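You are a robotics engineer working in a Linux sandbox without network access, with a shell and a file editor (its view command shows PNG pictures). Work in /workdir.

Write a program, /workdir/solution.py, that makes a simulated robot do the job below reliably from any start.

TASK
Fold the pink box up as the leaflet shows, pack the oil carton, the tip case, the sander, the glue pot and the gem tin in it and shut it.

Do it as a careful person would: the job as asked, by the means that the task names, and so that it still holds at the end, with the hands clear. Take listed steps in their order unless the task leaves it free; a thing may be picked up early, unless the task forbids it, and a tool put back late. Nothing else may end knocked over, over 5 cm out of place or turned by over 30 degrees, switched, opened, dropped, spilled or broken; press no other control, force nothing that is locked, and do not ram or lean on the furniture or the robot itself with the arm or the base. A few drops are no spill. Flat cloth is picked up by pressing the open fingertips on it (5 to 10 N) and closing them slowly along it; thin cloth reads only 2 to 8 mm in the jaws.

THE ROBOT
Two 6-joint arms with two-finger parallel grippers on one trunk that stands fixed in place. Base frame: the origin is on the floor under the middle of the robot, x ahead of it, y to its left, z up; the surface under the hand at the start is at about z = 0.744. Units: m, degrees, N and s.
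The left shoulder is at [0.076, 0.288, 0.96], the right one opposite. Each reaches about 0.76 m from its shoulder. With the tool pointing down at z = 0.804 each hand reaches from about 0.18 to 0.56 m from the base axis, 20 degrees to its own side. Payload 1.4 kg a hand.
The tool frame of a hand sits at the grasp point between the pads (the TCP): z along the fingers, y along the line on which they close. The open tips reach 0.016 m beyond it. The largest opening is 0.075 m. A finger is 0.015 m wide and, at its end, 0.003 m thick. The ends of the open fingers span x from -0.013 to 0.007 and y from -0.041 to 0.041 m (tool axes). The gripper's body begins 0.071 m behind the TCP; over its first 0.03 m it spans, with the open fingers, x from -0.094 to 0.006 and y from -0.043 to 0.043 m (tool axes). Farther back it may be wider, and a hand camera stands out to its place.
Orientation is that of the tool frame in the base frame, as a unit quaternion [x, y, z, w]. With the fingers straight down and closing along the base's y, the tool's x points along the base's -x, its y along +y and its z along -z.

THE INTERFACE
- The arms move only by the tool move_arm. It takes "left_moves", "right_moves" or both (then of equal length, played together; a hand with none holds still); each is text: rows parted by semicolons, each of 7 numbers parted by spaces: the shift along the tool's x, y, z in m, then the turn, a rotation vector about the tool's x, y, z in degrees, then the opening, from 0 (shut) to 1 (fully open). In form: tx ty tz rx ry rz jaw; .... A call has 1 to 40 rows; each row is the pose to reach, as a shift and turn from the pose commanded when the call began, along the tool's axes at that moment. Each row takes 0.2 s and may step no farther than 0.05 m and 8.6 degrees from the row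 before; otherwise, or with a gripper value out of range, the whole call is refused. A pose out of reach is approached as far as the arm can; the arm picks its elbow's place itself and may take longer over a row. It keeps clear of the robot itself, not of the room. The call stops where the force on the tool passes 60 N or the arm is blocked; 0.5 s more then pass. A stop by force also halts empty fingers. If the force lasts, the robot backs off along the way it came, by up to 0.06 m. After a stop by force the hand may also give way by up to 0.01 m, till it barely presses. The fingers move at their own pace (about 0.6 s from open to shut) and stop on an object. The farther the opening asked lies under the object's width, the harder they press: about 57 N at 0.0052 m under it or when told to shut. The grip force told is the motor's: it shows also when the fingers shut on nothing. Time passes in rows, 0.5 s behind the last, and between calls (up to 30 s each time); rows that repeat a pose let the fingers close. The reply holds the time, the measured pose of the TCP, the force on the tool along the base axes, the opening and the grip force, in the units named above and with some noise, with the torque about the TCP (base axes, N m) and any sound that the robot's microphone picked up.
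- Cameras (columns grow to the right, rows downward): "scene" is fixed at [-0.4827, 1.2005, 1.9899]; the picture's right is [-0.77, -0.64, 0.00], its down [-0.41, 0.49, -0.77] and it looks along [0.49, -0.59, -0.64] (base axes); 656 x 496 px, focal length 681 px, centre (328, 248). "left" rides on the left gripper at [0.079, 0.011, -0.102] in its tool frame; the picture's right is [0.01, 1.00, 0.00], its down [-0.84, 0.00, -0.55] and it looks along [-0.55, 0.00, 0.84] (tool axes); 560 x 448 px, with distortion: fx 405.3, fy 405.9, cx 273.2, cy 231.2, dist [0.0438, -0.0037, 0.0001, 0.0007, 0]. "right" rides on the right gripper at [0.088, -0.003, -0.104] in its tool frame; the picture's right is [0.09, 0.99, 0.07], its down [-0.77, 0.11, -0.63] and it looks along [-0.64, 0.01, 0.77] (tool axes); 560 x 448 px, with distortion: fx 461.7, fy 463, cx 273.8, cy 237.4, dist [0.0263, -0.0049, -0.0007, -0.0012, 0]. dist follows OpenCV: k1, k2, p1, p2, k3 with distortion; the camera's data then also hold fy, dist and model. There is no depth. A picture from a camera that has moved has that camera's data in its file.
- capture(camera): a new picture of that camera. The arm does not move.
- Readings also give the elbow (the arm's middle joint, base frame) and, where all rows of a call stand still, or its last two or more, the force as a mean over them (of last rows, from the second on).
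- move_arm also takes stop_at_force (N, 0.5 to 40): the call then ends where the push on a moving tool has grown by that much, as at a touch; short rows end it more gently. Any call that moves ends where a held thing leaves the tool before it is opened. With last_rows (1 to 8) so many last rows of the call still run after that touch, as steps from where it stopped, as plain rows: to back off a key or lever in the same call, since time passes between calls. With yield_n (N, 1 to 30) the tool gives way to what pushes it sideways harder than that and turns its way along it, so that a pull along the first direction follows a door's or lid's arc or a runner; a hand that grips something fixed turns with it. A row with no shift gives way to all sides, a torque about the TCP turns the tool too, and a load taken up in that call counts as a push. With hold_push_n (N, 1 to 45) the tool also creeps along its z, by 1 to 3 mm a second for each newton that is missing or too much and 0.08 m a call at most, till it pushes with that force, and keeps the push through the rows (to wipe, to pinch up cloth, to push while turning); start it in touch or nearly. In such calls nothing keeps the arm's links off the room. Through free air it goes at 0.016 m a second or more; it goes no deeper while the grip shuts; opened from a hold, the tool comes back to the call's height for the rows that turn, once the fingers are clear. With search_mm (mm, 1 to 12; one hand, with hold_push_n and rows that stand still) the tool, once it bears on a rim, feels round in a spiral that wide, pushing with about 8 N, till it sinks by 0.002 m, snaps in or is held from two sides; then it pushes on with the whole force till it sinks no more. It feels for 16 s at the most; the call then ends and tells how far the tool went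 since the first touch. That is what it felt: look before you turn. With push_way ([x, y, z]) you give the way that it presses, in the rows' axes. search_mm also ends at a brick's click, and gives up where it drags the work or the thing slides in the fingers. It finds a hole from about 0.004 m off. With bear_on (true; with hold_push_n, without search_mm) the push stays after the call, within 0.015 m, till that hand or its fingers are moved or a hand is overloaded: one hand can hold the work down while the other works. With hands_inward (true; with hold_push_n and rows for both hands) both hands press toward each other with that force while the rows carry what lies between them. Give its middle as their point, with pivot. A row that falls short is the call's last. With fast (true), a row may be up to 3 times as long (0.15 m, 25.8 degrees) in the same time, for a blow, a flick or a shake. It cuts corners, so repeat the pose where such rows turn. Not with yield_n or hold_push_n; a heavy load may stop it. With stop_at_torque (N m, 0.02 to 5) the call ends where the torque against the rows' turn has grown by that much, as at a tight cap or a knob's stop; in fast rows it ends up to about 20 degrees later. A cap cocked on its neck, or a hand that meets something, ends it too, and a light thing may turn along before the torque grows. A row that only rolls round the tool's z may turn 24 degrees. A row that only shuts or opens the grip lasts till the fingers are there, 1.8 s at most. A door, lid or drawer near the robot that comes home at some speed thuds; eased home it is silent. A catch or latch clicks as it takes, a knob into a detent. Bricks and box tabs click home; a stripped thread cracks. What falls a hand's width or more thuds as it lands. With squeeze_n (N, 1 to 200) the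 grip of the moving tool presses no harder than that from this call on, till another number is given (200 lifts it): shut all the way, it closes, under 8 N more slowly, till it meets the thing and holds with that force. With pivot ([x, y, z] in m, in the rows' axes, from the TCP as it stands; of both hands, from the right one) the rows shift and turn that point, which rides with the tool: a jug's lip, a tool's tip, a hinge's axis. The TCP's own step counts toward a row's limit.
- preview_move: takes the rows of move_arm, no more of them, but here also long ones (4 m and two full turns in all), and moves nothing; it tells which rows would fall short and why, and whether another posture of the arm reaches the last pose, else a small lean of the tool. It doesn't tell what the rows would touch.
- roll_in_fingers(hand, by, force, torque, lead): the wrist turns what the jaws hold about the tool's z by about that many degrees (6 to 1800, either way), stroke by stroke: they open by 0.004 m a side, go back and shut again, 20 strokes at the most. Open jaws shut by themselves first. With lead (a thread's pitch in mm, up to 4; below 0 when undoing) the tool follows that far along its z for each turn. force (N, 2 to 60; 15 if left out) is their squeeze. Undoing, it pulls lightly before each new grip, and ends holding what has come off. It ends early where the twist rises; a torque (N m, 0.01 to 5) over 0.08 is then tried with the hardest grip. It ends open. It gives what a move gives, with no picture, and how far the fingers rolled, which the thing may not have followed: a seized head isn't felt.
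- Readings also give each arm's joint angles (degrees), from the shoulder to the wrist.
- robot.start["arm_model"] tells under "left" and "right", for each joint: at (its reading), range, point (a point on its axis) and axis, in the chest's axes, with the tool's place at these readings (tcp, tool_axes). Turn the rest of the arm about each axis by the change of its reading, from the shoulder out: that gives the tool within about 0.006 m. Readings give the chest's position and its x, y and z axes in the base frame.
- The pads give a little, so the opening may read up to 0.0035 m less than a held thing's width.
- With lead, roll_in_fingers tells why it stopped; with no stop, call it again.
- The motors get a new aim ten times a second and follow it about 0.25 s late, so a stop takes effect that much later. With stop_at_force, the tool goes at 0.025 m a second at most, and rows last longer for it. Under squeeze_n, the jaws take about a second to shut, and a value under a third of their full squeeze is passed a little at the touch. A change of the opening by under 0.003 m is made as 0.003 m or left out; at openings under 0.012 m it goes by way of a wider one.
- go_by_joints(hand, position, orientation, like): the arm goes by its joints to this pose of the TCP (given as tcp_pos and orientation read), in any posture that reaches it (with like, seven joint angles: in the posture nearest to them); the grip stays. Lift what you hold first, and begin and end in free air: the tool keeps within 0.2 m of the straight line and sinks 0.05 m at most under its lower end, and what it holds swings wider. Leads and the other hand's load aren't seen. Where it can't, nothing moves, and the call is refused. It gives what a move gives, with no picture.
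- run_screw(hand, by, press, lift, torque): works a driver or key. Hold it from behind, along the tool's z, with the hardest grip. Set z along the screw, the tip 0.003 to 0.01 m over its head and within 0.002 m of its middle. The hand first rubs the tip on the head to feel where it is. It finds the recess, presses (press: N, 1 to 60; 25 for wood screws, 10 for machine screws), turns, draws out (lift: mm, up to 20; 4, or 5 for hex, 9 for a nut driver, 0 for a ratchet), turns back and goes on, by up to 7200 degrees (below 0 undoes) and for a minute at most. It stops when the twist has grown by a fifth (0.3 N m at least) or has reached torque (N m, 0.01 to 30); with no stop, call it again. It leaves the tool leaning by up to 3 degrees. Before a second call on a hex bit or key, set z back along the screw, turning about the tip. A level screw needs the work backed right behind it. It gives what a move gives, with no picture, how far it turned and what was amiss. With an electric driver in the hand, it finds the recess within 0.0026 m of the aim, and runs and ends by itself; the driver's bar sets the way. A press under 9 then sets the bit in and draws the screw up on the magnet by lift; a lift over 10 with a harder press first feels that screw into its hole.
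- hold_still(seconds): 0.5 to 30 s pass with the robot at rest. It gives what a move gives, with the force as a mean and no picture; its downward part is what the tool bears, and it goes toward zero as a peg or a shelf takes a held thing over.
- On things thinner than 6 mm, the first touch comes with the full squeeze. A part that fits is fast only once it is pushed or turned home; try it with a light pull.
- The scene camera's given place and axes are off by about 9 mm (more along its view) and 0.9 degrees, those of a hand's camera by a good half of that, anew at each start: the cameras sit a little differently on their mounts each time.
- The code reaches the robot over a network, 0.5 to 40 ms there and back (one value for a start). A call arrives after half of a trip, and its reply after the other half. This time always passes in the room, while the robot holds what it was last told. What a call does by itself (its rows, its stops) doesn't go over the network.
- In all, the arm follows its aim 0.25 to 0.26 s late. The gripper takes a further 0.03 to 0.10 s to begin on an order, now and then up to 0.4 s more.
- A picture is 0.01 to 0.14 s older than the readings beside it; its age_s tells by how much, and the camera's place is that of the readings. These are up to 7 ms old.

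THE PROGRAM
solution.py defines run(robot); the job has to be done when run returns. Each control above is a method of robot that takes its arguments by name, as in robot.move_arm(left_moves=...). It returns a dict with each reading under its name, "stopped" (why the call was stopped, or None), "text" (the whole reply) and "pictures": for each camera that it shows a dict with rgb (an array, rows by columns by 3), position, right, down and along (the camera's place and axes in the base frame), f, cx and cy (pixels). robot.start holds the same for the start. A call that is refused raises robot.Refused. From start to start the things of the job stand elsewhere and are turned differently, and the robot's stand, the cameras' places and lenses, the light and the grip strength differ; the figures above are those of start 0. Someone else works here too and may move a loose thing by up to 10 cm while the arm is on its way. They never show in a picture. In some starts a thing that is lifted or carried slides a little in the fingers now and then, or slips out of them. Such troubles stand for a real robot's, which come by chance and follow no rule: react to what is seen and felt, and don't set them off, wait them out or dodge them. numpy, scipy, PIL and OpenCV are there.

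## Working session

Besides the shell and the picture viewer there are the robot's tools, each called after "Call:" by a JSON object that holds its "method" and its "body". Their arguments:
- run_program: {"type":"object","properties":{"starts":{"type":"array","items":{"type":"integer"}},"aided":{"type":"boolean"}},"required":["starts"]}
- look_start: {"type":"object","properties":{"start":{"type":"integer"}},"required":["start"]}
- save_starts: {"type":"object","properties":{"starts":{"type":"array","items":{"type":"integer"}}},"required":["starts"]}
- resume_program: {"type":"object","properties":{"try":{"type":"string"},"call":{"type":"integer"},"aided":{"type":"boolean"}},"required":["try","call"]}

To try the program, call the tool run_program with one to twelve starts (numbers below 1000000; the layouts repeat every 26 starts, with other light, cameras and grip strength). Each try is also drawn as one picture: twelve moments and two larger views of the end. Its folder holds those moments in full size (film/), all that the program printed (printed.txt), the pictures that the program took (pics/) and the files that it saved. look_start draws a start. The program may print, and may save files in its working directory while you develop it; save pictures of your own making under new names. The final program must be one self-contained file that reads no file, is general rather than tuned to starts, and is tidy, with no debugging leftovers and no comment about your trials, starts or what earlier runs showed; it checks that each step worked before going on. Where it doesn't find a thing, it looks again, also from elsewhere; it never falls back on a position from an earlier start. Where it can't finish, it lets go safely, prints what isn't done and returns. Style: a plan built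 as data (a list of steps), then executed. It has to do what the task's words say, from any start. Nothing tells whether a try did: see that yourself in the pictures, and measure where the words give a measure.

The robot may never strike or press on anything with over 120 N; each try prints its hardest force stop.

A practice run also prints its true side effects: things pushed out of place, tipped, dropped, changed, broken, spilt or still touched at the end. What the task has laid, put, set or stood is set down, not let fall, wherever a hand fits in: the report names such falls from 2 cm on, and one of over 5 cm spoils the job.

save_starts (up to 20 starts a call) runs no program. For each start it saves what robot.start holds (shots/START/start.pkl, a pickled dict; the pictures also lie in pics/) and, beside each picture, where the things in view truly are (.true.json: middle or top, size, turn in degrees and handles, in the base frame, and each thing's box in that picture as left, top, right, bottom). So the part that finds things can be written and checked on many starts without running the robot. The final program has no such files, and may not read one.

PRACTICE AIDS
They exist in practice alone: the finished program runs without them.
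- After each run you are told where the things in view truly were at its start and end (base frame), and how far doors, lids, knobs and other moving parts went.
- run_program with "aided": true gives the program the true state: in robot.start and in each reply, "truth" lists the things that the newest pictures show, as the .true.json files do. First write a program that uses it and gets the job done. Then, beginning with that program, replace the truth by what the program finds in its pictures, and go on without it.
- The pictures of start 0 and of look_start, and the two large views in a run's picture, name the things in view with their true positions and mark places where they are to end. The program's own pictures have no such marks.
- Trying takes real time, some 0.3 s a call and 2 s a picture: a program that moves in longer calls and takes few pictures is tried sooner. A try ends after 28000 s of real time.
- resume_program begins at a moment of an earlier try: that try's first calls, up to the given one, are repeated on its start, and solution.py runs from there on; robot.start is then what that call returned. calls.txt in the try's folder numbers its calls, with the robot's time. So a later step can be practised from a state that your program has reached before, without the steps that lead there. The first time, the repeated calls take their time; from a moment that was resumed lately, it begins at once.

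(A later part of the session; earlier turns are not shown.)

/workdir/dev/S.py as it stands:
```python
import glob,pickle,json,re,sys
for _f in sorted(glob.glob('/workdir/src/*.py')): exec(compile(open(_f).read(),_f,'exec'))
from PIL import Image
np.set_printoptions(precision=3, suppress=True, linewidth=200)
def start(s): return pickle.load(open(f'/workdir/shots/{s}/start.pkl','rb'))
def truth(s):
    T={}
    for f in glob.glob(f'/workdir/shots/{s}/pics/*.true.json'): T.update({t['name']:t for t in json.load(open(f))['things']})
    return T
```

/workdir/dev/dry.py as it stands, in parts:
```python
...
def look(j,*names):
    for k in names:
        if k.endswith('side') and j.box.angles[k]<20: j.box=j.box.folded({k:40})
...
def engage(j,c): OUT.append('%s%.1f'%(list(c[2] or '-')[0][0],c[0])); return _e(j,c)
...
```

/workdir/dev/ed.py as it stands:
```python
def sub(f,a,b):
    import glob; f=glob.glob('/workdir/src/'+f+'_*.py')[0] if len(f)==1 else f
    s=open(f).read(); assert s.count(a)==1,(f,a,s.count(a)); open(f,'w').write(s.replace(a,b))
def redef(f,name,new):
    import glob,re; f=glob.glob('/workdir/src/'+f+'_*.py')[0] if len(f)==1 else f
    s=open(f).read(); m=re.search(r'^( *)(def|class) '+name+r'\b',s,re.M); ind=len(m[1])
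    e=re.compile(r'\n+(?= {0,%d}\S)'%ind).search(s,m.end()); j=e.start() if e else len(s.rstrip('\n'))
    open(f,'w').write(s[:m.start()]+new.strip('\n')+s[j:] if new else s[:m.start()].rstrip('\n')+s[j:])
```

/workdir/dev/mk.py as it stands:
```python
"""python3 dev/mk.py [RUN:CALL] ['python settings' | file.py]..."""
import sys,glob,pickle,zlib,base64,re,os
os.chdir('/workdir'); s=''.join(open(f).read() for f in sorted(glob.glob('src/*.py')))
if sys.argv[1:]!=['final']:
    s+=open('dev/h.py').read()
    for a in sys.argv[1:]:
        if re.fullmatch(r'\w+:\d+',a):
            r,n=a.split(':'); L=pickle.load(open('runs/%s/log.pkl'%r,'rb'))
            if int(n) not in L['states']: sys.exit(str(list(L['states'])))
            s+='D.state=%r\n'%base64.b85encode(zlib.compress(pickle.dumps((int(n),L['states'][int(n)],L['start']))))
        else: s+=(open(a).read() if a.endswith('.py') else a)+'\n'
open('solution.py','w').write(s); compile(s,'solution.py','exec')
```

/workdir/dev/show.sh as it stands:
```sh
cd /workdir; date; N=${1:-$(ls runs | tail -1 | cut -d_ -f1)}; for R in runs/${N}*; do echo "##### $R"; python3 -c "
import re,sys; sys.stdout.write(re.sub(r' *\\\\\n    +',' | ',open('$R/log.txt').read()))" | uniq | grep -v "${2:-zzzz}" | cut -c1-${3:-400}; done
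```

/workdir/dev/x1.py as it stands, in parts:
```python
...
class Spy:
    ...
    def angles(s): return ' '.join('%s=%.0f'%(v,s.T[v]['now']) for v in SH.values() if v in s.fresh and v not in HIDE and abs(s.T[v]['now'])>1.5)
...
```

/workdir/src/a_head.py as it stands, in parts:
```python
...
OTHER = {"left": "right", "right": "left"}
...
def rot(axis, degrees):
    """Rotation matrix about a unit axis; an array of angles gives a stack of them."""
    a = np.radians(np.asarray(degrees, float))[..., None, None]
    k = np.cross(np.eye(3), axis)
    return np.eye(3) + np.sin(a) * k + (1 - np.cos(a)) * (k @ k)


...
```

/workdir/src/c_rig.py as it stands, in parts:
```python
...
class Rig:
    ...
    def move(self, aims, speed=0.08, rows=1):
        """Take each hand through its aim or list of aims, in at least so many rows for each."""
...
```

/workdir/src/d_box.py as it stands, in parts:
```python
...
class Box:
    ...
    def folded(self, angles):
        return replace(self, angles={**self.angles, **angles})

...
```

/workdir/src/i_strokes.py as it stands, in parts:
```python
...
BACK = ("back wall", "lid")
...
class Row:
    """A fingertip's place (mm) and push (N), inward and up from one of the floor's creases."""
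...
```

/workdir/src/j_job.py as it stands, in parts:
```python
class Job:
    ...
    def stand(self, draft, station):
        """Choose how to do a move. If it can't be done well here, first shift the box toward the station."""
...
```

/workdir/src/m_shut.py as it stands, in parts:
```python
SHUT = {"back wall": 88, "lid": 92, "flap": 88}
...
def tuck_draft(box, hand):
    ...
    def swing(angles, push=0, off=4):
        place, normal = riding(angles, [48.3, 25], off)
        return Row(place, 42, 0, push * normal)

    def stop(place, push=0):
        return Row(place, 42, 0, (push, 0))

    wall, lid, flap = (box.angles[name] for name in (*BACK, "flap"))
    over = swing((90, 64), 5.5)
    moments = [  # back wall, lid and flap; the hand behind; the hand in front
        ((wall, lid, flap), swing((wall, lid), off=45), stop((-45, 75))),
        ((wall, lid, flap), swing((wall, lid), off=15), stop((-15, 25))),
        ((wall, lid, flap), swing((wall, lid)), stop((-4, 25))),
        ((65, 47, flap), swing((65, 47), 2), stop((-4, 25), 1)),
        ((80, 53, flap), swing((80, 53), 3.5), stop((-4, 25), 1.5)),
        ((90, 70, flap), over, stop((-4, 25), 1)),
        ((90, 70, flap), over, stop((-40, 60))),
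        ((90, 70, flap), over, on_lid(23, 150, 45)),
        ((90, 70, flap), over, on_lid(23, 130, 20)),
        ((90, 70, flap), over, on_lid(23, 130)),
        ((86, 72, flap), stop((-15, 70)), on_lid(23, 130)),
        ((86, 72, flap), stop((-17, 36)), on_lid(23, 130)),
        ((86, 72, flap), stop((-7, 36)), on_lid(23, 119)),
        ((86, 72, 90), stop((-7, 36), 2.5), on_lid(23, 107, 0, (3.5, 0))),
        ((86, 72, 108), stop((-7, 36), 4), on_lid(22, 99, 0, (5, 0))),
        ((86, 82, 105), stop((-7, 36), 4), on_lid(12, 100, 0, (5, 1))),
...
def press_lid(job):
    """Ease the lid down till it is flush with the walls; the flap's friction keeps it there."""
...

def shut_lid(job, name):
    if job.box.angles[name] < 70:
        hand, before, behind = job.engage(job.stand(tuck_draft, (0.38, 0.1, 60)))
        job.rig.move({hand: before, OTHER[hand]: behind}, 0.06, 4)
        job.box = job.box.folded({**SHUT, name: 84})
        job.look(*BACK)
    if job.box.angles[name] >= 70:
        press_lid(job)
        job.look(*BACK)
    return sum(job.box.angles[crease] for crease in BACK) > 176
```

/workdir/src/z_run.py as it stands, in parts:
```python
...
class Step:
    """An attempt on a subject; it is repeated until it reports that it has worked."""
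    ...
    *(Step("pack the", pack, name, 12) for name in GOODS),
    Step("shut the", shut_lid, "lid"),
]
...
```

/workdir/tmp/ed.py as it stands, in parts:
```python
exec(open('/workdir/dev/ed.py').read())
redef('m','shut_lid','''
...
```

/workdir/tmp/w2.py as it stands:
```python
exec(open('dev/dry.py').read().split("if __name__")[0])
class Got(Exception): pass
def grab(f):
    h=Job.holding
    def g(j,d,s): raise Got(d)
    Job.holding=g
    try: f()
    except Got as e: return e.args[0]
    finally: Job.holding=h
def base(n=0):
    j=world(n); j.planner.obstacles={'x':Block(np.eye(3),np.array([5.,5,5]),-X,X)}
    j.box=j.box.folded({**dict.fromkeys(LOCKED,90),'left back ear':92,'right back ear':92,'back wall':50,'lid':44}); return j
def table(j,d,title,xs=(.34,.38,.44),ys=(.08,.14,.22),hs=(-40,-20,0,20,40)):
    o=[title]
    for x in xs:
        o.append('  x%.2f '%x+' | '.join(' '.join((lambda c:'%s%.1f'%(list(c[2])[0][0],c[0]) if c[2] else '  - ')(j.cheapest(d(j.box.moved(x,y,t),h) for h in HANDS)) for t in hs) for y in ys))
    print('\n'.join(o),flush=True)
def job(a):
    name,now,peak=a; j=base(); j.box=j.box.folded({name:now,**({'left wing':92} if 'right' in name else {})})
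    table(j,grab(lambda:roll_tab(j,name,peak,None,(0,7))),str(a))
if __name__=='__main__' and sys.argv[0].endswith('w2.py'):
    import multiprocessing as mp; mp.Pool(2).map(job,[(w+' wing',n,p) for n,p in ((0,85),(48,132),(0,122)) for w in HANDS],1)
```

```bash
cd /workdir && cat src/g_eyes.py; sed -n 1,70p src/h_find.py
```

```text
def screws(axes, points):
    """Motions that turn about these axes, as shift of the origin and turn."""
    return np.c_[np.cross(points, axes), axes]


class Eyes:
    """Takes pictures and fits the box to them. Each fit also improves what is known of the cameras.

    A camera's errors: six joint offsets (rad), shift (m) and turn (rad) on its mount, shift of
    the arm's foot, and the width (pixels) by which pink bleeds over an edge."""

    CAMERAS = (*HANDS, "scene")
    ENOUGH = 0.45  # share of the edges that a good fit explains
    HAND_ERRORS = np.r_[0.015, 0.02, 0.02, 0.035, 0.035, 0.035, [0.004] * 3, [0.006] * 3, [0.004] * 3, 0.5]
    SCENE_ERRORS = np.r_[[0.001] * 6, [0.008] * 3, [0.01] * 3, [0.001] * 3, 0.5]
    JITTER = np.r_[0.0015, 0.002, 0.002, 0.004, 0.004, 0.004, [0.0003] * 3, [0.0005] * 6, 0.3]  # anew in each picture

    def __init__(self, rig):
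        self.rig, self.mount = rig, {}
        for camera in self.CAMERAS:
            picture = rig.robot.start["pictures"][camera]
            place, axes = rig.reading(camera) if camera in HANDS else (np.zeros(3), np.eye(3))
            lens = unrotvec(rotvec(np.array([picture["right"], picture["down"], picture["along"]]).T))
            self.mount[camera] = (picture["position"] - place) @ axes, axes.T @ lens
        self.known = np.r_[np.zeros(48), TABLE]  # the cameras' errors, then the table's height
        self.weights = np.diag(np.r_[self.HAND_ERRORS, self.HAND_ERRORS, self.SCENE_ERRORS, 0.008] ** -2)
        self.level = {}  # for each camera, the pinkness that parts card from table

    def errors(self, camera):
        return slice(16 * self.CAMERAS.index(camera), 16 * self.CAMERAS.index(camera) + 16)

    def seat(self, view, errors):
        """Give a view the pose that these errors mean; return the motion that each of them makes."""
        place, axes, joints = np.zeros(3), np.eye(3), np.zeros((6, 6))
        if view.camera in HANDS:
            arm, q = self.rig.arm[view.camera], view.q + np.degrees(errors[:6])
            (place, axes), joints = arm.forward(q), screws(*arm.hinges(q))
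            place = place - arm.shift
        shift, turn = self.mount[view.camera]
        view.place, view.axes = place + errors[12:15] + axes @ (shift + errors[6:9]), axes @ unrotvec(errors[9:12]) @ turn
        return np.vstack([joints, np.c_[axes.T, np.zeros((3, 3))], screws(axes.T, view.place), np.eye(3, 6)])

    def take(self, camera):
        rig = self.rig
        picture = rig.robot.capture(camera=camera)["pictures"][camera]
        view = View(camera, picture, rig.joints(camera) if camera in HANDS else None)
        self.seat(view, self.known[self.errors(camera)])
        for h in HANDS:
            view.hide(rig.arm[h].balls(rig.joints(h) + rig.offset[h], rig.gap(h) / OPENING))
        self.tint(view)
        return view

    def tint(self, view):
        """Mark a view's pixels from 1 for card to -1 for anything else."""
        level = self.level.get(view.camera)
        if level is None:
            x, y = grid(np.arange(0.3, 0.8, 0.01), np.arange(-0.4, 0.5, 0.01))
            pixels = view.pixels(np.c_[x, y, np.full(len(x), self.known[-1])])
            values = view.sample(view.pink, pixels)[view.sample(view.free, pixels) > 0]
            level = np.percentile(values, 20) + 0.06 if len(values) else 0.06
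        view.card = np.clip((view.pink - level) / 0.06, -1, 1).astype(np.float32)

    def see_fingertips(self, hand, views):
        """Correct a camera's seat by where its pictures show the tips of the open fingers."""
        view, mount = copy(views[0]), slice(self.errors(hand).start + 6, self.errors(hand).start + 12)
        brightest = np.exp(np.max([v.logs.mean(2) for v in views], 0))

        def expected(errors, z=0.016):
            view.place, view.axes = self.mount[hand][0] + errors[:3], unrotvec(errors[3:]) @ self.mount[hand][1]
            return view.pixels(np.array([[0.0055, side * 0.0397, z] for side in (1, -1)]))

        seen, span = [], np.arange(-40, 40, 0.5)
        for at, root in zip(expected(self.known[mount]), expected(self.known[mount], 0)):
            window = at + span[:, None, None] * unit(at - root) + span[:, None] * (unit(at - root) @ [[0, 1], [-1, 0]])
            shades = view.sample(brightest, window, 1)
            parts = cv2.connectedComponents(np.uint8(shades < np.percentile(shades, [1, 70]).mean()))[1]
            finger = parts == np.bincount(parts[0], parts[0] > 0).argmax()
            top = np.flatnonzero(finger.sum(1) > 2).max(initial=0)
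            if not (6 < top < len(span) - 3 and 0 < finger[top - 6].sum() < 36):
                return
            seen += list(window[top, round(np.flatnonzero(finger[top - 6]).mean())])
        rows = np.zeros((4, len(self.known)))
        rows[:, mount] = approx_fprime(self.known[mount], lambda errors: expected(errors).ravel(), 1e-5)
        self.weights += rows.T @ rows
        self.known += np.linalg.solve(self.weights, rows.T @ (seen - expected(self.known[mount]).ravel()))

    def learn_levels(self, views, box):
        for camera in {view.camera for view in views}:
            inside, outside = [], []
            for view in (view for view in views if view.camera == camera):
                near = cv2.blur((view.render(box) > 0).astype(np.float32), (9, 9))
                around = cv2.dilate(near, np.ones((25, 25))) > 0.01
                inside += list(view.pink[(near > 0.99) & (view.free > 0)][::7])
                outside += list(view.pink[around & (near < 0.01) & (view.free > 0)][::3])
            if min(len(inside), len(outside)) > 200:
                self.level[camera] = 0.55 * np.percentile(inside, 25) + 0.45 * np.percentile(outside, 70)

    @staticmethod
    def likeliest(views, boxes):
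        """The box that agrees best with the views; without good reason, the creases stay as in the first."""
        return max(boxes, key=lambda box: sum(view.agreement(box) for view in views)
                   - sum(abs(box.angles[name] - boxes[0].angles[name]) for name in PANELS) / 2)

    def scan(self, views, box, name):
        tries = [box.folded({name: angle}) for angle in range(-40, 110, 5)]
        return self.likeliest(views, [box] + [b for b in tries if b.possible([name])])

    def search(self, views, box, names):
        """Move the box and the named creases until it agrees best with the views."""
        steps = np.diag([0.002, 0.002, 1] + [2] * len(names))
        pairs = [steps[3 + k] - steps[3 + names.index(PANELS[name].parent)]
                 for k, name in enumerate(names) if PANELS[name].parent in names]
        for size in (8, 4, 2, 1):
            for name in names if size > 2 else ():
                box = self.scan(views, box, name)
            for _ in range(4):
                before = box
                for step in (*steps, *pairs):
                    tries = [box.nudged(sign * size * step, names) for sign in (1, -1)]
                    box = self.likeliest(views, [box] + [b for b in tries if b.possible(names)])
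                if box is before:
                    break
        return box

    def fit(self, views, box, names=(), reaches=(10, 6, 4, 3)):
        """Lay the box's edges on those in the views. Returns it and the share of edge points that fit."""
        start = np.r_[self.known, np.zeros(3 + len(names) + 16 * len(views))]
        prior = block_diag(self.weights, np.diag(np.r_[0.02, 0.02, 5.0, [6] * len(names), np.tile(self.JITTER, len(views))] ** -2))
        state, own = start.copy(), 52 + len(names)

        def current():
            return replace(box, origin=np.r_[box.origin[:2], state[48] + CARD / 2]).nudged(state[49:own], names)

        for reach in reaches:
            now, rows, misses = current(), [np.zeros((0, len(state)))], [np.zeros(0)]
            creases = {n: screws([now.frame(n)[0] @ PANELS[n].hinge], now.place(n, PANELS[n].crease))[0] for n in names}
            for k, view in enumerate(views):
                lasting, passing = self.errors(view.camera), slice(own + 16 * k, own + 16 * k + 16)
                errors = state[lasting] + state[passing]
                motions = np.zeros((len(state), 7))
                motions[lasting] = motions[passing] = block_diag(-self.seat(view, errors), 1)
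                motions[48:51, :3] = Z, X, Y
                motions[51, :6] = np.radians(screws([Z], now.origin))
                for name, flat, normals in view.edges(now):
                    for i, crease in enumerate(names):
                        motions[52 + i, :6] = np.radians(creases[crease]) * (crease in lineage(name))
                    points = now.place(name, flat)
                    at = view.pixels(points)
                    slope = ((view.pixels(points[:, None] + 1e-4 * np.eye(3)) - at[:, None]) * normals[:, None]).sum(2) / 1e-4
                    rows.append(np.c_[slope, np.cross(points, slope), np.ones(len(at))] @ motions.T)
                    misses.append(view.nearest_edge(at + errors[15] * normals, normals, reach))
            rows, misses = np.vstack(rows), np.concatenate(misses)
            count, rows, misses = len(rows), rows[np.isfinite(misses)], misses[np.isfinite(misses)]
            step = np.zeros(len(state))
            for scale in (reach, reach / 2, reach / 3, reach / 4):
                trust = 3 / reach ** 2 / (1 + ((misses - rows @ step) / scale) ** 2)
                weights = prior + rows.T @ (trust[:, None] * rows)
                step = np.linalg.solve(weights, rows.T @ (trust * misses) + prior @ (start - state))
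            state += step
        share = (np.abs(misses - rows @ step) < 1.5).sum() / max(count, 40)
        if share > self.ENOUGH:
            self.known, self.weights = state[:49], np.linalg.inv(np.linalg.inv(weights)[:49, :49])
            for h in HANDS:
                errors = self.known[self.errors(h)]
                self.rig.offset[h], self.rig.arm[h].shift = np.degrees(errors[:6]), errors[12:15]
        return current(), share


CELL = 0.004
XS, YS = np.arange(-0.05, 1, CELL), np.arange(-0.7, 0.8, CELL)  # the map of the table
IN_REACH = np.outer(abs(XS - 0.46) < 0.28, abs(YS) < 0.55)


def table_map(views, images, height):
    """Mean of what the views show of a level plane; 0 where none sees it."""
    sums, counts = np.sum([[view.from_above(np.float32(layer * view.free), XS, YS, height) for layer in (image, 1)]
                           for view, image in zip(views, images)], 0)
    return sums / np.maximum(counts, 1)


def match_outline(votes, outlines, turns):
    """Place and turn at which flat outlines best cover a map's votes, and the mean contrast there."""
    half, found = int(max(np.linalg.norm(o, axis=1).max() for o in outlines) / CELL) + 5, []
    for turn in turns:
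        inside = np.zeros((2 * half + 1, 2 * half + 1), np.float32)
        for outline in outlines:
            cv2.fillPoly(inside, [np.int32(((outline @ rot(Z, turn).T)[:, 1::-1] / CELL + half).round())], 1)
        around = cv2.dilate(inside, np.ones((9, 9))) - inside
        score = cv2.filter2D(votes, -1, inside / inside.sum() - around / around.sum())
        i, k = np.unravel_index(score.argmax(), score.shape)
        found.append((score[i, k], XS[i], YS[k], turn))
    return max(found)


def find_blank(views, table):
    votes = table_map(views, [view.card for view in views], table)
    score, x, y, turn = match_outline(votes, [panel.outline for panel in PANELS.values()], range(-180, 180, 4))
    return Box(np.array([x, y, table + CARD / 2]), turn) if score > 0.5 else None


def find_board(views, table):
    """The blue-grey board, as a block as high as the goods on it."""
    images = []
    for view in views:
        blue = view.logs[..., 2] - view.logs[..., 0]
        wood = np.nanpercentile(view.from_above(np.where(view.free, blue, np.nan), XS[90:200], YS[60:280], table), 30)
        images.append(np.clip((blue - wood - 0.3) / 0.15, -1, 1))
    votes, corners = table_map(views, images, table + BOARD) * IN_REACH, np.array([X + Y, Y - X, -X - Y, X - Y])
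    (score, x, y, turn), size = max((match_outline(votes, [corners * size], range(0, 180, 3)), size)
                                    for size in ([length, 0.058, 0] for length in (0.138, 0.148, 0.158)))
    size = np.add(size, [0.003, 0.003, 0])
    return Block(rot(Z, turn), np.array([x, y, table]), -size, size + (BOARD + GOOD) * Z) if score > 0.5 else None


def find_towel(views, box):
    """The pink heap to the right of the blank, if there is one."""
    pink = table_map(views, [view.card for view in views], box.origin[2]) > 0.3
    heaps = cv2.findContours(cv2.morphologyEx(np.uint8(pink), cv2.MORPH_OPEN, np.ones((5, 5))),
                             cv2.RETR_EXTERNAL, cv2.CHAIN_APPROX_SIMPLE)[0]
    for heap in sorted(heaps, key=cv2.contourArea, reverse=True):
        (x, y), size, turn = cv2.minAreaRect(np.float32(np.c_[XS[heap[:, 0, 1]], YS[heap[:, 0, 0]]]))
        if min(size) > 0.08 and x > 0.3 and y < box.origin[1] - 0.15:
            half = np.r_[size, 0] / 2
            return {"towel": Block(rot(Z, turn), np.array([x, y, box.origin[2]]), -half, half + 0.03 * Z)}
    return {}


def find_leaflet(views, table):
    """The leaflet's sheet and foot, found by its three rows of four pink drawings."""
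    x, y, turn = grid(np.arange(0.38, 0.8, 0.008), np.arange(0.2, 0.85, 0.008), range(-30, 31, 5))
    lean, (across, up) = rot(Y, 28), grid(0.101 * np.arange(-1.5, 2), [0.048, 0.135, 0.222])
    spots = np.c_[0 * up, across, up] + np.array([0 * Y, 0.05 * Y, -0.05 * Y, 0.045 * Z, -0.045 * Z])[:, None]
    places, score = np.c_[x, y, 0 * x + table], 0
    for view in views:
        pixels = view.pixels(np.einsum("nij,skj->snki", rot(Z, turn) @ lean, spots) + places[:, None])
        pink = view.sample(cv2.blur(view.pink, (5, 5)), pixels)
```

```bash
cd /workdir && sed -n 40,107p src/f_view.py; grep -A14 '== right #' runs/087_start13/log.txt | cut -c1-200; grep -A22 '== right #' runs/091_start22/log.txt | cut -c1-200
```

```text
        """Leave out what an arm covers."""
        depths, middles, radii = self.depths(balls), self.pixels(balls), 1.15 * Arm.RADII + 0.003
        ring = rot(Z, np.arange(0, 360, 30))[:, :2, 0]
        for group in Arm.GROUPS:
            rims = [middles[k] + ring * self.focal * radii[k] / depths[k] for k in group if depths[k] > 1.5 * radii[k]]
            if rims:
                cv2.fillConvexPoly(self.free, cv2.convexHull(np.vstack(rims).astype(np.int32)), 0)

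    def face(self, box, name):
        """Offset from a panel's middle plane to the face that this camera sees."""
        turn, shift = box.frame(name)
        return np.sign((self.place - shift) @ turn[:, 2]) * CARD / 2 * Z

    def render(self, box, shrink=1):
        """Picture of the box: each face bears its panel's number, cut edges and the room 0."""
        def remoteness(name):
            covered = name == "floor" or "front ear" in name and box.angles["inner wall"] > 45
            return covered + np.linalg.norm(box.place(name, PANELS[name].outline.mean(0)) - self.place)

        image = np.zeros(np.array(self.pink.shape) // shrink, np.uint8)
        for name in sorted(PANELS, key=remoteness, reverse=True):
            (turn, shift), face, (ends, out) = box.frame(name), self.face(box, name), CUTS[name]
            ends = ends[(((self.place - shift) @ turn - ends[:, 0]) * out).sum(1) > 0]
            rims = np.concatenate([ends + face, ends[:, ::-1] - face], 1)
            for shapes, number in ((rims, 0), ([PANELS[name].outline + face], list(PANELS).index(name) + 1)):
                corners = (self.pixels(box.place(name, shapes)) + 0.5) / shrink - 0.5
                cv2.fillPoly(image, list((corners * 16).astype(np.int32)), number, shift=4)
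        return image

    def from_above(self, image, xs, ys, height):
        """What a picture shows of a level plane: one row for each x, one column for each y."""
        pixels = self.pixels(np.stack(np.meshgrid(xs, ys, height, indexing="ij"), -1)[:, :, 0]).astype(np.float32)
        return cv2.remap(image, pixels, None, cv2.INTER_LINEAR)

    @cached_property
    def votes(self):
        """At half size: how much each pixel speaks for a face of the box, and for a border of one."""
        contrast = cv2.morphologyEx(self.logs[..., 1], cv2.MORPH_GRADIENT, np.ones((3, 3)))
        return [cv2.resize(image * self.free, None, fx=0.5, fy=0.5, interpolation=cv2.INTER_AREA)
                for image in (self.card, np.minimum(8 * contrast, 2) - 0.6)]

    def agreement(self, box):
        """How pink the picture is on the box's faces, and how rich in contrast along their borders."""
        image, (faces, borders) = self.render(box, 2), self.votes
        outlines = cv2.morphologyEx(image, cv2.MORPH_GRADIENT, cv2.getStructuringElement(cv2.MORPH_CROSS, (3, 3)))
        return faces[image > 0].sum() + borders[outlines > 0].sum()

    def edges(self, box):
        """The box's edge points that should show: panel names, flat coordinates, and normals in the picture."""
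        image, found = self.render(box), []
        for number, (name, panel) in enumerate(PANELS.items(), 1):
            flat, out = panel.border[0] + self.face(box, name), panel.border[1]
            at, beyond, along = self.pixels(box.place(name, [flat, flat + out / 1000, flat + np.cross(out, Z) / 1000]))
            normals = unit(along - at) @ [[0, 1], [-1, 0]]
            normals *= np.sign(((beyond - at) * normals).sum(1, keepdims=True))
            shows = (self.sample(image, at - 2 * normals) == number) & (self.sample(self.free, at) > 0)
            shows &= (self.sample(image, at + 1.5 * normals) == 0) | (self.sample(image, at + 2.5 * normals) == 0)
            found += [(name, flat[shows], normals[shows])] if shows.any() else []
        return found

    def nearest_edge(self, at, normals, reach):
        """How far along each normal (pixels) the pink ends; not a number where it doesn't."""
        steps = np.arange(-reach - 1.5, reach + 1.6, 0.5)
        line = at[:, None] + normals[:, None] * steps[:, None]
        card, free = self.sample(self.card, line, 1), self.sample(self.free, line)
        drop = (card[:, :-6] - card[:, 6:] + card[:, 2:-4] - card[:, 4:-2]) * free[:, :-6] * free[:, 6:]
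        best = np.argmax(drop * np.exp(-0.7 * (steps[3:-3] / reach) ** 2), 1)
        return np.where(drop[np.arange(len(best)), best] > 0.6, steps[3:-3][best], np.nan)
== right #539 t785 cpu0
== left #539 t785 cpu0
== left wing #539 t785 cpu0
 > fold_wing #539
  shift to 340,260 50
  look v3 0.84 (342,261,50) d 2,-7,-0,-0.6 LS=90/91 RS=90/? LFE=90/90 RFE=90/90 LBE=92/93 RBE=89/? FW=90/89 WT=90/83 IW=90/96 BW=52/? LID=39/45 LW=62/59 FL=0/-9
  .stand left -,-,1.4,-,-,-,-,-,-,-,-,-,-,-,-,-,-,-,0.8,-,0.8,0.3,-,0.3 rej0 6s
     -2,-0,-2 LS=91 RS=90 LBE=93 RBE=92 FW=89 WT=83 IW=96 BW=48 LW=59 \
     3,3,7  \
     -3,3,-2  \
  glance v9 0.83 (345,266,50) d 4,-5,-0,-0.7 RS=90/90 RBE=89/92 BW=54/48 LW=60/59
     -1,1,-2 LID=44 \
     -1,1,-1  \
     -0,1,-0  \
     4,1,-0 BW=66 LID=53 LW=64 \
== right #41 t30 cpu8
 > catch_side #41
  shift to 440,240 0
  look v28 0.83 (460,227,-0) d 5,-2,3,-0.5 
  .stand - -,-,-,0.7,-,0.3,0.0,-,0.0,-,- rej2 7s
right: the hands find no room
  look v31 0.86 (460,226,-1) d 5,-3,3,-0.6 
 > catch_side #66
  shift to 380,240 0
  look v34 0.83 (411,233,-1) d 5,-3,3,-0.7 
  .stand right -,-,-,0.1,0.1,3.1,0.0,-,4.3 rej2 7s
  glance v37 0.93 (411,235,-1) d 5,-1,2,-0.9 
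  glance v40 0.93 (412,234,-1) d 6,-2,1,-0.9 RS=4/4
  glance v43 0.92 (411,234,-1) d 5,-2,1,-0.9 
  glance v46 0.92 (412,234,-1) d 5,-2,1,-0.7 RS=34/33
  look v49 0.83 (412,233,-1) d 5,-3,1,-0.6 
== left #107 t116 cpu24
 > catch_side #107
  .stand left 0.0,- rej0 1s
  glance v52 0.84 (412,234,-0) d 5,-3,1,-0.5 
  glance v55 0.73 (412,236,-1) d 5,-1,1,-0.6 LS=11/10 RS=29/33
  glance v58 0.77 (412,236,-0) d 5,-1,0,-0.4 LS=29/28
  look v61 0.80 (413,236,-1) d 6,-2,0,-0.5 
```

```bash
cd /workdir && for s in 0 3 5 11 22; do echo "## $s"; sed -n '/== lid/,$p' runs/091_start$s/log.txt | cut -c1-200; done
```

```text
## 0
== lid #669 t1060 cpu108
 > tuck_draft #669
  shift to 380,20 80
  look v240 0.77 (379,19,80) d -7,-5,-1,-0.1 RBE=88/? LID=40/42 FL=71/65
  .stand right -,-,-,1.4,-,1.0,-,-,-,-,-,0.6,-,4.5,-,0.2,0.1,-,0.8 rej2 6s
  look v243 0.73 (374,-2,81) d -6,-3,-1,-0.2 BW=49/? LID=44/44
 > tuck_draft #695
  .stand right -,0.0 rej0 0s
  look v246 0.66 (366,-25,81) d -8,-6,-1,0.0 BW=46/? LID=49/45 RW=89/93 FL=91/67
 > tuck_draft #705
  .stand right -,0.0 rej0 0s
  look v249 0.68 (360,-46,80) d -8,-7,-1,-0.2 
 > tuck_draft #715
  .stand right -,0.0 rej0 0s
  look v252 0.71 (354,-67,79) d -7,-7,-1,-0.0 LBE=90/90 LID=51/46 FL=87/67
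GAVE UP lid
== end #731 t1193 cpu119
## 3
== lid #740 t1161 cpu131
 > tuck_draft #740
  shift to 380,120 60
  look v253 0.86 (380,124,60) d 2,-1,1,-0.1 
  .stand right -,-,-,0.5,0.2,0.2,-,0.3,0.1,-,0.5 rej0 4s
  look v256 0.85 (363,145,73) d 3,-1,1,0.3 LBE=89/89 BW=46/47 FL=66/66
 > tuck_draft #763
  .stand right -,0.1 rej0 1s
  look v259 0.15 (354,181,75) d -2,-4,-49,-0.4 tilt27 RBE=91/90 BW=82/54 LID=23/45 FL=88/66
  look v262 0.36 (353,188,81) d 2,1,1,0.1 BW=89/? LID=-4/40 LW=93/93 RW=93/98 FL=92/66
  look v265 0.62 (353,188,81) d 2,1,1,0.4 BW=44/? LID=41/40 LW=96/93 RW=97/98 FL=66/66
 > tuck_draft #783
  .stand right -,0.2 rej0 1s
  look v268 0.90 (346,166,80) d 2,-1,1,0.5 BW=51/? LID=46/46
 > tuck_draft #793
  .stand right -,0.1 rej0 1s
  look v271 0.90 (337,143,79) d 2,-0,1,-0.4 
GAVE UP lid
== end #809 t1304 cpu147
## 5
== lid #661 t1050 cpu107
 > tuck_draft #661
  shift to 380,100 60
  look v232 0.88 (379,98,60) d -12,-1,3,-0.1 BW=42/? LW=93/94
  .stand right -,-,-,0.2,0.2,2.4,-,0.1,0.0,-,0.3 rej0 4s
  look v235 0.84 (383,105,60) d -12,0,3,-0.1 LBE=90/89 RBE=89/? BW=51/? LID=47/47 FL=78/55
 > tuck_draft #684
  .stand right -,0.1 rej0 1s
  look v238 0.93 (370,90,61) d -12,-0,3,0.2 LBE=98/89 BW=88/86 LID=78/79 LW=97/92 FL=88/89
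  look v241 0.92 (369,90,61) d -12,-0,3,0.3 
  look v244 0.93 (368,89,61) d -13,0,3,0.2 
  look v247 0.90 (367,88,61) d -13,-0,3,0.2 
GAVE UP lid
== end #763 t1191 cpu118
## 11
== lid #697 t1143 cpu123
 > tuck_draft #697
  shift to 380,140 70
  look v240 0.86 (378,138,70) d -2,-0,1,-0.3 RBE=89/? BW=34/? RW=94/93
  .stand right -,-,-,1.5,-,-,-,5.5,-,-,-,-,-,-,-,-,-,2.2,-,1.6,-,-,0.8,0.2 rej3 8s
  look v243 0.80 (367,116,71) d -2,-2,1,0.2 LBE=90/89 BW=46/? LID=49/45 LW=95/95 FL=72/66
 > tuck_draft #725
  .stand right -,0.1 rej0 1s
  look v246 0.79 (353,106,76) d -1,-2,1,0.1 BW=47/50 LW=98/95 RW=90/92
 > tuck_draft #735
  .stand right -,0.0 rej0 1s
  look v249 0.79 (337,92,86) d -1,0,1,0.8 
 > tuck_draft #745
  .stand right -,0.0 rej0 0s
  look v252 0.88 (327,76,93) d -1,1,1,0.9 BW=86/86 LID=82/83 FL=88/92
  look v255 0.85 (326,76,93) d -1,0,1,0.7 LBE=99/89 LID=91/92 FL=88/88
== end #765 t1281 cpu137
## 22
== lid #748 t1190 cpu141
 > tuck_draft #748
  shift to 380,200 60
  look v261 0.88 (380,196,60) d 5,-4,2,0.2 RBE=91/? LID=41/43 RW=95/94 FL=67/66
  .stand right -,-,-,0.6,0.1,0.2,-,0.3,0.1,-,0.7 rej0 4s
  look v264 0.66 (370,188,61) d 11,9,2,-0.7 LBE=93/89 BW=65/? LID=33/46 LW=93/94 FL=84/66
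 > tuck_draft #771
  .stand right -,0.1 rej0 1s
  look v267 0.93 (357,171,63) d 4,-4,2,-0.0 LBE=99/89 BW=88/87 LID=85/86 LW=97/93 FL=88/91
  look v270 0.94 (358,172,63) d 5,-3,2,0.2 LID=93/94 FL=88/86
== end #792 t1280 cpu149
```

```bash
cd /workdir; python3 dev/mk.py 091_start0:1; cat dev/V.py
```

```text
exec(open('/workdir/dev/S.py').read()); import time,os
_h=open('/workdir/dev/h.py').read(); exec(_h[_h.index('def S('):_h.index('class Spy')])
class Replay:
    def __init__(s,run):
        run=glob.glob('/workdir/runs/'+run)[0]; P=pickle.load(open(run+'/log.pkl','rb')); s.L,s.start,s.states=P['log'],P['start'],P['states']; s.job=Job(s); s.eyes=s.job.eyes
        s.files={c:sorted((f for f in glob.glob(run+'/pics/*_%s.png'%c) if '/000_' not in f),key=lambda f:int(os.path.basename(f).split('_')[0])) for c in Eyes.CAMERAS}
        for c in Eyes.CAMERAS:
            E=[e for e in s.L if e['h']==c]
            for e,f in zip(E[::-1],s.files[c][::-1]) if len(s.files[c])>=len(E) else zip(E,s.files[c]): e['file']=f
    def capture(s,camera): return {'pictures':{camera:{**s.e['pic'],'rgb':np.array(Image.open(s.e['file']).convert('RGB'))}}}
    def view(s,i,state=None): s.e=s.L[i]; setstate(s.job,state or s.e['state']); s.job.rig.reply=s.e['read']; return s.eyes.take(s.e['h'])
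    def after(s,i): return s.states.get(s.L[i-1]['n']) or (s.L[i]['state'] if i<len(s.L) else s.states[max(s.states)])
    def true(s,i):
        T={}
        for e in s.L[:i]: T.update({tname(t['name']):t for t in e['truth'] or []})
        return T
def overlay(v,box):
    im=v.rgb.copy(); im[v.free==0]=im[v.free==0]//2+np.array([0,40,0],np.uint8)
    for n,flat,nr in v.edges(box):
        at=v.pixels(box.place(n,flat)); m=v.nearest_edge(at,nr,3)
        for a,e in zip(at,m): cv2.circle(im,tuple(np.round(a).astype(int)),1,(0,0,255) if abs(e)<1.6 else (255,255,0),-1)
    return im
def mont(ims,cols,sc=1,out='/workdir/tmp/a.png',size=(560,448)):
    ims=[cv2.resize(i,(int(size[0]*sc),int(size[1]*sc)),interpolation=cv2.INTER_AREA) for i in ims]; ims+=[0*ims[0]]*(-len(ims)%cols)
    if os.path.exists(out): os.remove(out)
    Image.fromarray(np.vstack([np.hstack(ims[i:i+cols]) for i in range(0,len(ims),cols)])).save(out)
if sys.argv[0].endswith('V.py'):   # V.py RUN cols scale idx... (raw pictures; 'oN' = overlay of the three views before N)
    R=Replay(sys.argv[1]); ims=[]
    for a in sys.argv[4:]:
        if a[0]=='o':
            n=int(a[1:]); V=[R.view(i,R.after(n)) for i in range(n-3,n)]; ims+=[overlay(v,R.job.box) for v in V[:2]]
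        else:
            for i in eval('range(%s)'%a.replace(':',',')) if ':' in a else [int(a)]:
                v=R.view(i); im=v.rgb.copy()
                if v.camera=='scene': x,y=v.pixels(R.job.box.origin+0.05*Z).astype(int); im=cv2.resize(im[y-80:y+80,x-100:x+100],(560,448),interpolation=cv2.INTER_CUBIC)
                cv2.putText(im,'%d #%d'%(i,R.L[i]['n']),(5,25),0,.8,(255,0,0),2); ims.append(im)
    mont(ims,int(sys.argv[2]),float(sys.argv[3]))[0, 41, 57, 74, 91, 106, 121, 136, 152, 168, 184, 200, 216, 232, 248, 264, 280, 296, 309, 326, 357, 382, 398, 414, 426, 442, 459, 479, 492, 508, 524, 540, 556, 590, 610, 630, 650, 669, 685, 695, 705, 715, 725, 731]
```

```bash
cd /workdir && python3 dev/mk.py 091_start0:685 'D.verbose=("tuck_draft",); D.tries=1; D.snap=("scene","right")'
```

```text
(no output)
```

Call:
{"method": "resume_program", "body": {"try": "091_start0", "call": 685, "aided": true}}

```text
start 0: the program ran to its end; ended at 1131 s after 77 calls; force stops 0; side effects: none; picture: runs/092_start0/film.png
truly, at the start (base frame, m): pink box middle [0.391, 0.14, 0.746], turned -95.0 degrees; oil carton middle [0.503, -0.237, 0.761], turned 67.0 degrees; pink box inside top [0.393, 0.14, 0.747], turned -95.0 degrees; tip case middle [0.432, -0.192, 0.761], turned -121.0 degrees; sander middle [0.386, -0.177, 0.762], turned -115.0 degrees; glue pot middle [0.342, -0.166, 0.762], turned -162.0 degrees; gem tin middle [0.307, -0.115, 0.762], turned 36.0 degrees; pink box right front ear middle [0.278, 0.03, 0.746], turned to -0.0 degrees (shut 90.0, open 0.0); pink box front wall middle [0.291, 0.15, 0.746], turned to -0.0 degrees (shut 90.0, open 0.0); pink box right side middle [0.38, 0.02, 0.746], turned to 0.0 degrees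 (shut 90.0, open 0.0); kit goods board middle [0.39, -0.184, 0.748], turned -111.0 degrees; pink box wall top middle [0.264, 0.153, 0.746], turned to -0.0 degrees (shut 90.0, open 0.0); pink box inner wall middle [0.237, 0.155, 0.746], turned to 0.0 degrees (shut 90.0, open 0.0); pink box right back ear middle [0.48, 0.011, 0.746], turned to 0.0 degrees (shut 90.0, open 0.0); pink box back wall middle [0.492, 0.131, 0.746], turned to -0.0 degrees (shut 90.0, open 0.0); pink box left front ear middle [0.301, 0.27, 0.746], turned to -0.0 degrees (shut 90.0, open 0.0)
truly, at the end (base frame, m): pink box middle [0.377, 0.002, 0.746], turned -9.0 degrees; oil carton middle [0.425, 0.023, 0.756], turned 171.0 degrees; pink box inside top [0.377, 0.004, 0.747], turned -9.0 degrees; tip case middle [0.337, -0.011, 0.755], turned -10.0 degrees; sander middle [0.352, 0.037, 0.757], turned -10.0 degrees; glue pot middle [0.437, -0.032, 0.756], turned 12.0 degrees; gem tin middle [0.4, -0.024, 0.756], turned 126.0 degrees; pink box lid flap middle [0.389, 0.077, 0.931], turned to 65.5 degrees (shut 90.0, open 0.0); pink box left lid wing middle [0.302, 0.098, 0.855], turned to 98.7 degrees (shut 90.0, open 0.0); pink box lid middle [0.393, 0.102, 0.854], turned to 45.8 degrees (shut 90.0, open 0.0); pink box right lid wing middle [0.48, 0.07, 0.855], turned to 93.0 degrees (shut 90.0, open 0.0); pink box left back ear middle [0.321, 0.085, 0.769], turned to 89.4 degrees (shut 90.0, open 0.0); pink box wall top middle [0.366, -0.071, 0.794], turned to 86.2 degrees (shut 90.0, open 0.0); pink box back wall middle [0.392, 0.093, 0.764], turned to 49.5 degrees (shut 90.0, open 0.0); pink box inner wall middle [0.366, -0.067, 0.771], turned to 93.0 degrees (shut 90.0, open 0.0);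 pink box front wall middle [0.365, -0.074, 0.77], turned to 89.4 degrees (shut 90.0, open 0.0)
truly, parts that move: pink box right front ear turns from 90 (shut) to 0 (open) degrees: -0 at the start, -18.8 to 172 on the way, 89.6 at the end; pink box front wall turns from 90 (shut) to 0 (open) degrees: -0 at the start, -0.5 to 91.3 on the way, 89.4 at the end; pink box right side turns from 90 (shut) to 0 (open) degrees: 0 at the start, 0 to 142.9 on the way, 90.2 at the end; pink box wall top turns from 90 (shut) to 0 (open) degrees: -0 at the start, -0 to 97.1 on the way, 86.2 at the end; pink box inner wall turns from 90 (shut) to 0 (open) degrees: 0 at the start, 0 to 101.9 on the way, 93 at the end; pink box right back ear turns from 90 (shut) to 0 (open) degrees: 0 at the start, -18.7 to 172 on the way, 88.7 at the end; pink box back wall turns from 90 (shut) to 0 (open) degrees: -0 at the start, -1.4 to 90.6 on the way, 49.5 at the end; pink box left front ear turns from 90 (shut) to 0 (open) degrees: -0 at the start, -20.3 to 172 on the way, 89.6 at the end
```

```bash
cd /workdir && bash dev/show.sh 092 zzz 200
```

```text
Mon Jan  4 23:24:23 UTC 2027
##### runs/092_start0
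== lid #685 t1083 cpu2
 > tuck_draft #685
  .stand right -,0.8 rej0 1s
    690 r -122,0,75 e0,0,0 g0.0 l 163,0,46 e0,1,-3 g0.0 LFE=90 RFE=90 FW=89 WT=86 IW=93 BW=37 LID=42 LW=99
    693 r -91,0,25 e-2,2,0 g0.0 l 134,0,52 e-0,0,-0 g0.0 LBE=92
    696 r -80,0,25 e-0,2,-1 g0.0 l 123,-0,54 e-1,-0,1 g0.0 
    699 r -80,0,25 e1,0,-1 g0.0 l 91,0,68 e-2,2,-1 g0.0 RBE=91 BW=65 LID=48
    702 r -80,0,25 e1,1,-1 g0.0 l 71,0,69 e-1,4,-2 g0.0 BW=79 LID=56
    705 r -80,0,25 e1,0,-1 g0.0 l 56,-0,63 e-0,4,-3 g0.0 LS=91 BW=91 LID=74 RW=94 FL=65
    708 r -116,0,60 e-1,-0,-0 g0.0 l 56,-0,63 e-0,4,-3 g0.0 
    711 r -65,-0,143 e-2,1,-2 g44.9 l 56,-0,63 e-1,4,-3 g0.0 RS=90
    714 r -56,0,112 e-2,1,-2 g44.9 l 56,-0,63 e-1,4,-3 g0.0 
    717 r -64,0,94 e-0,1,-2 g44.9 l 56,-0,63 e-1,4,-3 g0.0 
    720 r -64,0,94 e-1,1,-2 g44.9 l 92,0,70 e-1,-0,0 g0.0 LID=69
    723 r -64,0,94 e-1,1,-2 g44.9 l 94,-0,36 e-1,1,-0 g0.0 
    726 r -54,0,90 e0,1,1 g44.9 l 84,0,36 e0,2,-2 g0.0 BW=85 LID=72
    729 r -43,0,85 e5,-1,1 g45.1 l 84,0,36 e-2,4,-2 g0.0 FL=90
    732 r -36,0,80 e7,-0,2 g45.1 l 84,0,36 e-3,4,-2 g0.0 FL=110
    735 r -42,-0,64 e11,-0,7 g45.4 l 84,0,36 e-2,4,-2 g0.0 LID=76
    738 r -62,0,68 e7,-1,4 g45.1 l 84,0,36 e-1,3,-3 g0.0 BW=87
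    741 r -66,-0,54 e3,-1,-1 g45.4 l 94,-0,36 e-0,1,-3 g0.0 BW=90 LID=82 FL=102
  !! 742 stopped in row 3 (right hand): the held thing left the tool; the commanded pose is now the measured one
    745 r -69,0,114 e-0,-1,3 g44.5 l 122,0,75 e1,0,0 g0.0 BW=82 LID=63 FL=66
  look v41 0.72 (370,-1,81) d -7,-3,-1,-0.0 LS=90/91 RS=90/90 LFE=90/90 RFE=90/90 LBE=90/89 RBE=88/89 FW=90/89 WT=90/86 IW=90/93 BW=50/50 LID=46/46 LW=100/99 RW=92/93 FL=68/66
GAVE UP lid
    757 l 143,59,220 e0,-0,1 g75.0 r -35,42,212 e-0,1,1 g74.5 LID=46
    760 l 143,59,220 e0,-0,1 g75.0 r -70,29,260 e-2,-2,0 g74.5 BW=50
== end #762 t1131 cpu4
```

```bash
cd /workdir && python3 dev/V.py 092_start0 4 0.62 28 30 32 34 29 31 33 35
```

```text
(no output)
```

View /workdir/tmp/a.png

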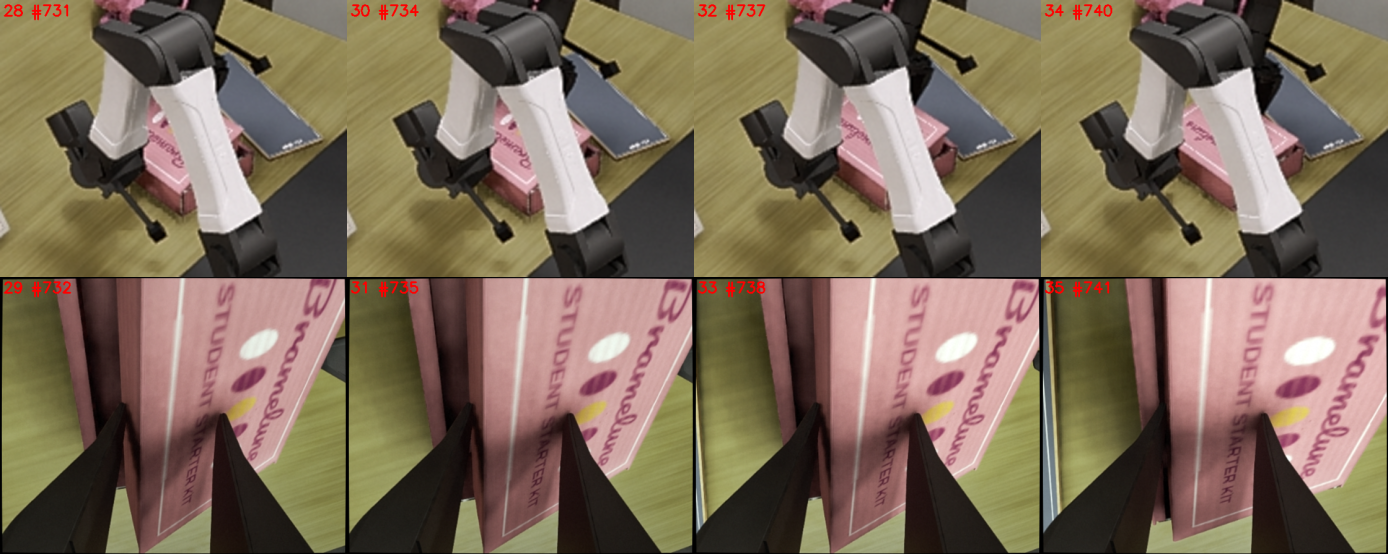

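```bash
cd /workdir && python3 - <<'E'
exec(open('dev/ed.py').read())
redef('m','on_lid','''
def on_lid(opening, along, above=0, push=(0, 0), gap=45, slant=30):
    """The inner fingertip on the lid, at a distance from its crease; the outer one hangs before the flap."""
    back, down = rot(Z, -opening)[:2, 0], -rot(Z, -opening)[:2, 1]
    return Row((153.2, 48.3) - along * back - (above + 1.5) * down, slant - opening, gap, push @ np.array([back, down]), 1)
''')
s=open('src/m_shut.py').read()
a=s.index("        ((90, 70, flap), over, on_lid(23, 150, 45)),"); b=s.index("    ]\n    states")
s=s[:a]+'''        ((90, 70, flap), over, on_lid(23, 150, 45, slant=40)),
        ((90, 70, flap), over, on_lid(23, 126, 20, slant=35)),
        ((90, 70, flap), over, on_lid(ajar, 126)),
        ((86, 72, flap), stop((-15, 70)), on_lid(ajar, 126)),
        ((86, 72, flap), stop((-17, 36)), on_lid(ajar, 126)),
        ((86, 72, flap), stop((-7, 36)), on_lid(ajar, 115)),
        ((86, 72, 90), stop((-7, 36), 2.5), on_lid(ajar, 105, 0, (3.5, 0))),
        ((86, 72, 108), stop((-7, 36), 4), on_lid(ajar, 98, 1, (5, 0))),
        ((86, 84, 105), stop((-7, 36), 4), on_lid(10, 98, 1, (5, 0.5))),
        ((86, 84, 95), stop((-7, 36), 1.5), on_lid(10, 98, 0, (2, 1), 54, 23)),
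        ((86, 84, 95), stop((-7, 36)), on_lid(9, 98, 0, (0, 1), 75, 16)),
        ((86, 90, 92), stop((-17, 36)), on_lid(3, 98, 0, (0, 3), 75, 12)),
        ((86, 90, 92), stop((-45, 75)), on_lid(3, 110, 60, gap=75, slant=20)),
'''+s[b:]
s=s.replace("over = swing((90, 64), 5.5)","over, ajar = swing((90, 64), 5.5), min(180 - wall - lid, 23)")
open('src/m_shut.py','w').write(s)
redef('m','shut_lid','''
def shut_lid(job, _):
    def opening():
        return 180 - sum(job.box.angles[crease] for crease in BACK)

    if opening() > 12:
        hand, before, behind = job.engage(job.stand(tuck_draft, (0.38, 0.1, 60)))
        job.rig.move({hand: before, OTHER[hand]: behind}, 0.06, 4)
        job.box = job.box.folded(SHUT)
    else:
        press_lid(job)
    job.look(*BACK)
    return opening() < 2.5
''')
sub('z','Step("shut the", shut_lid, "lid"),','Step("shut the", shut_lid, "lid", 7),')
E
cat > tmp/t1.py <<'E'
exec(open('tmp/w2.py').read().split("def job(a)")[0])
def job(x):
    j=base(); j.box=j.box.folded({'left wing':94,'right wing':94,'flap':66,'back wall':42,'lid':43})
    table(j,tuck_draft,'',xs=x,ys=(.02,.10,.18),hs=(30,45,60,80))
import multiprocessing as mp; mp.Pool(2).map(job,[(.34,.38),(.42,.46)],1)
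E
python3 tmp/t1.py; python3 dev/mk.py 091_start0:685 'D.verbose=("tuck_draft",); D.tries=2; D.snap=("scene","right")'
```

```text
  x0.42 r4.8 r0.6 r0.3 r0.2 | r5.7 r1.4 r0.4 r0.3 |   -    -    -  r0.6
  x0.46 r5.6 r1.4 r0.5 r0.2 |   -  r2.3 r0.6 r0.4 |   -    -    -  r2.8

  x0.34   -  r3.0 r1.0 r0.2 |   -  r1.2 r0.4 r0.3 |   -  r1.3 r0.4 r0.3
  x0.38 r3.1 r0.8 r0.3 r0.2 | r2.8 r0.7 r0.3 r0.2 | r5.1 r1.4 r0.6 r0.4
```

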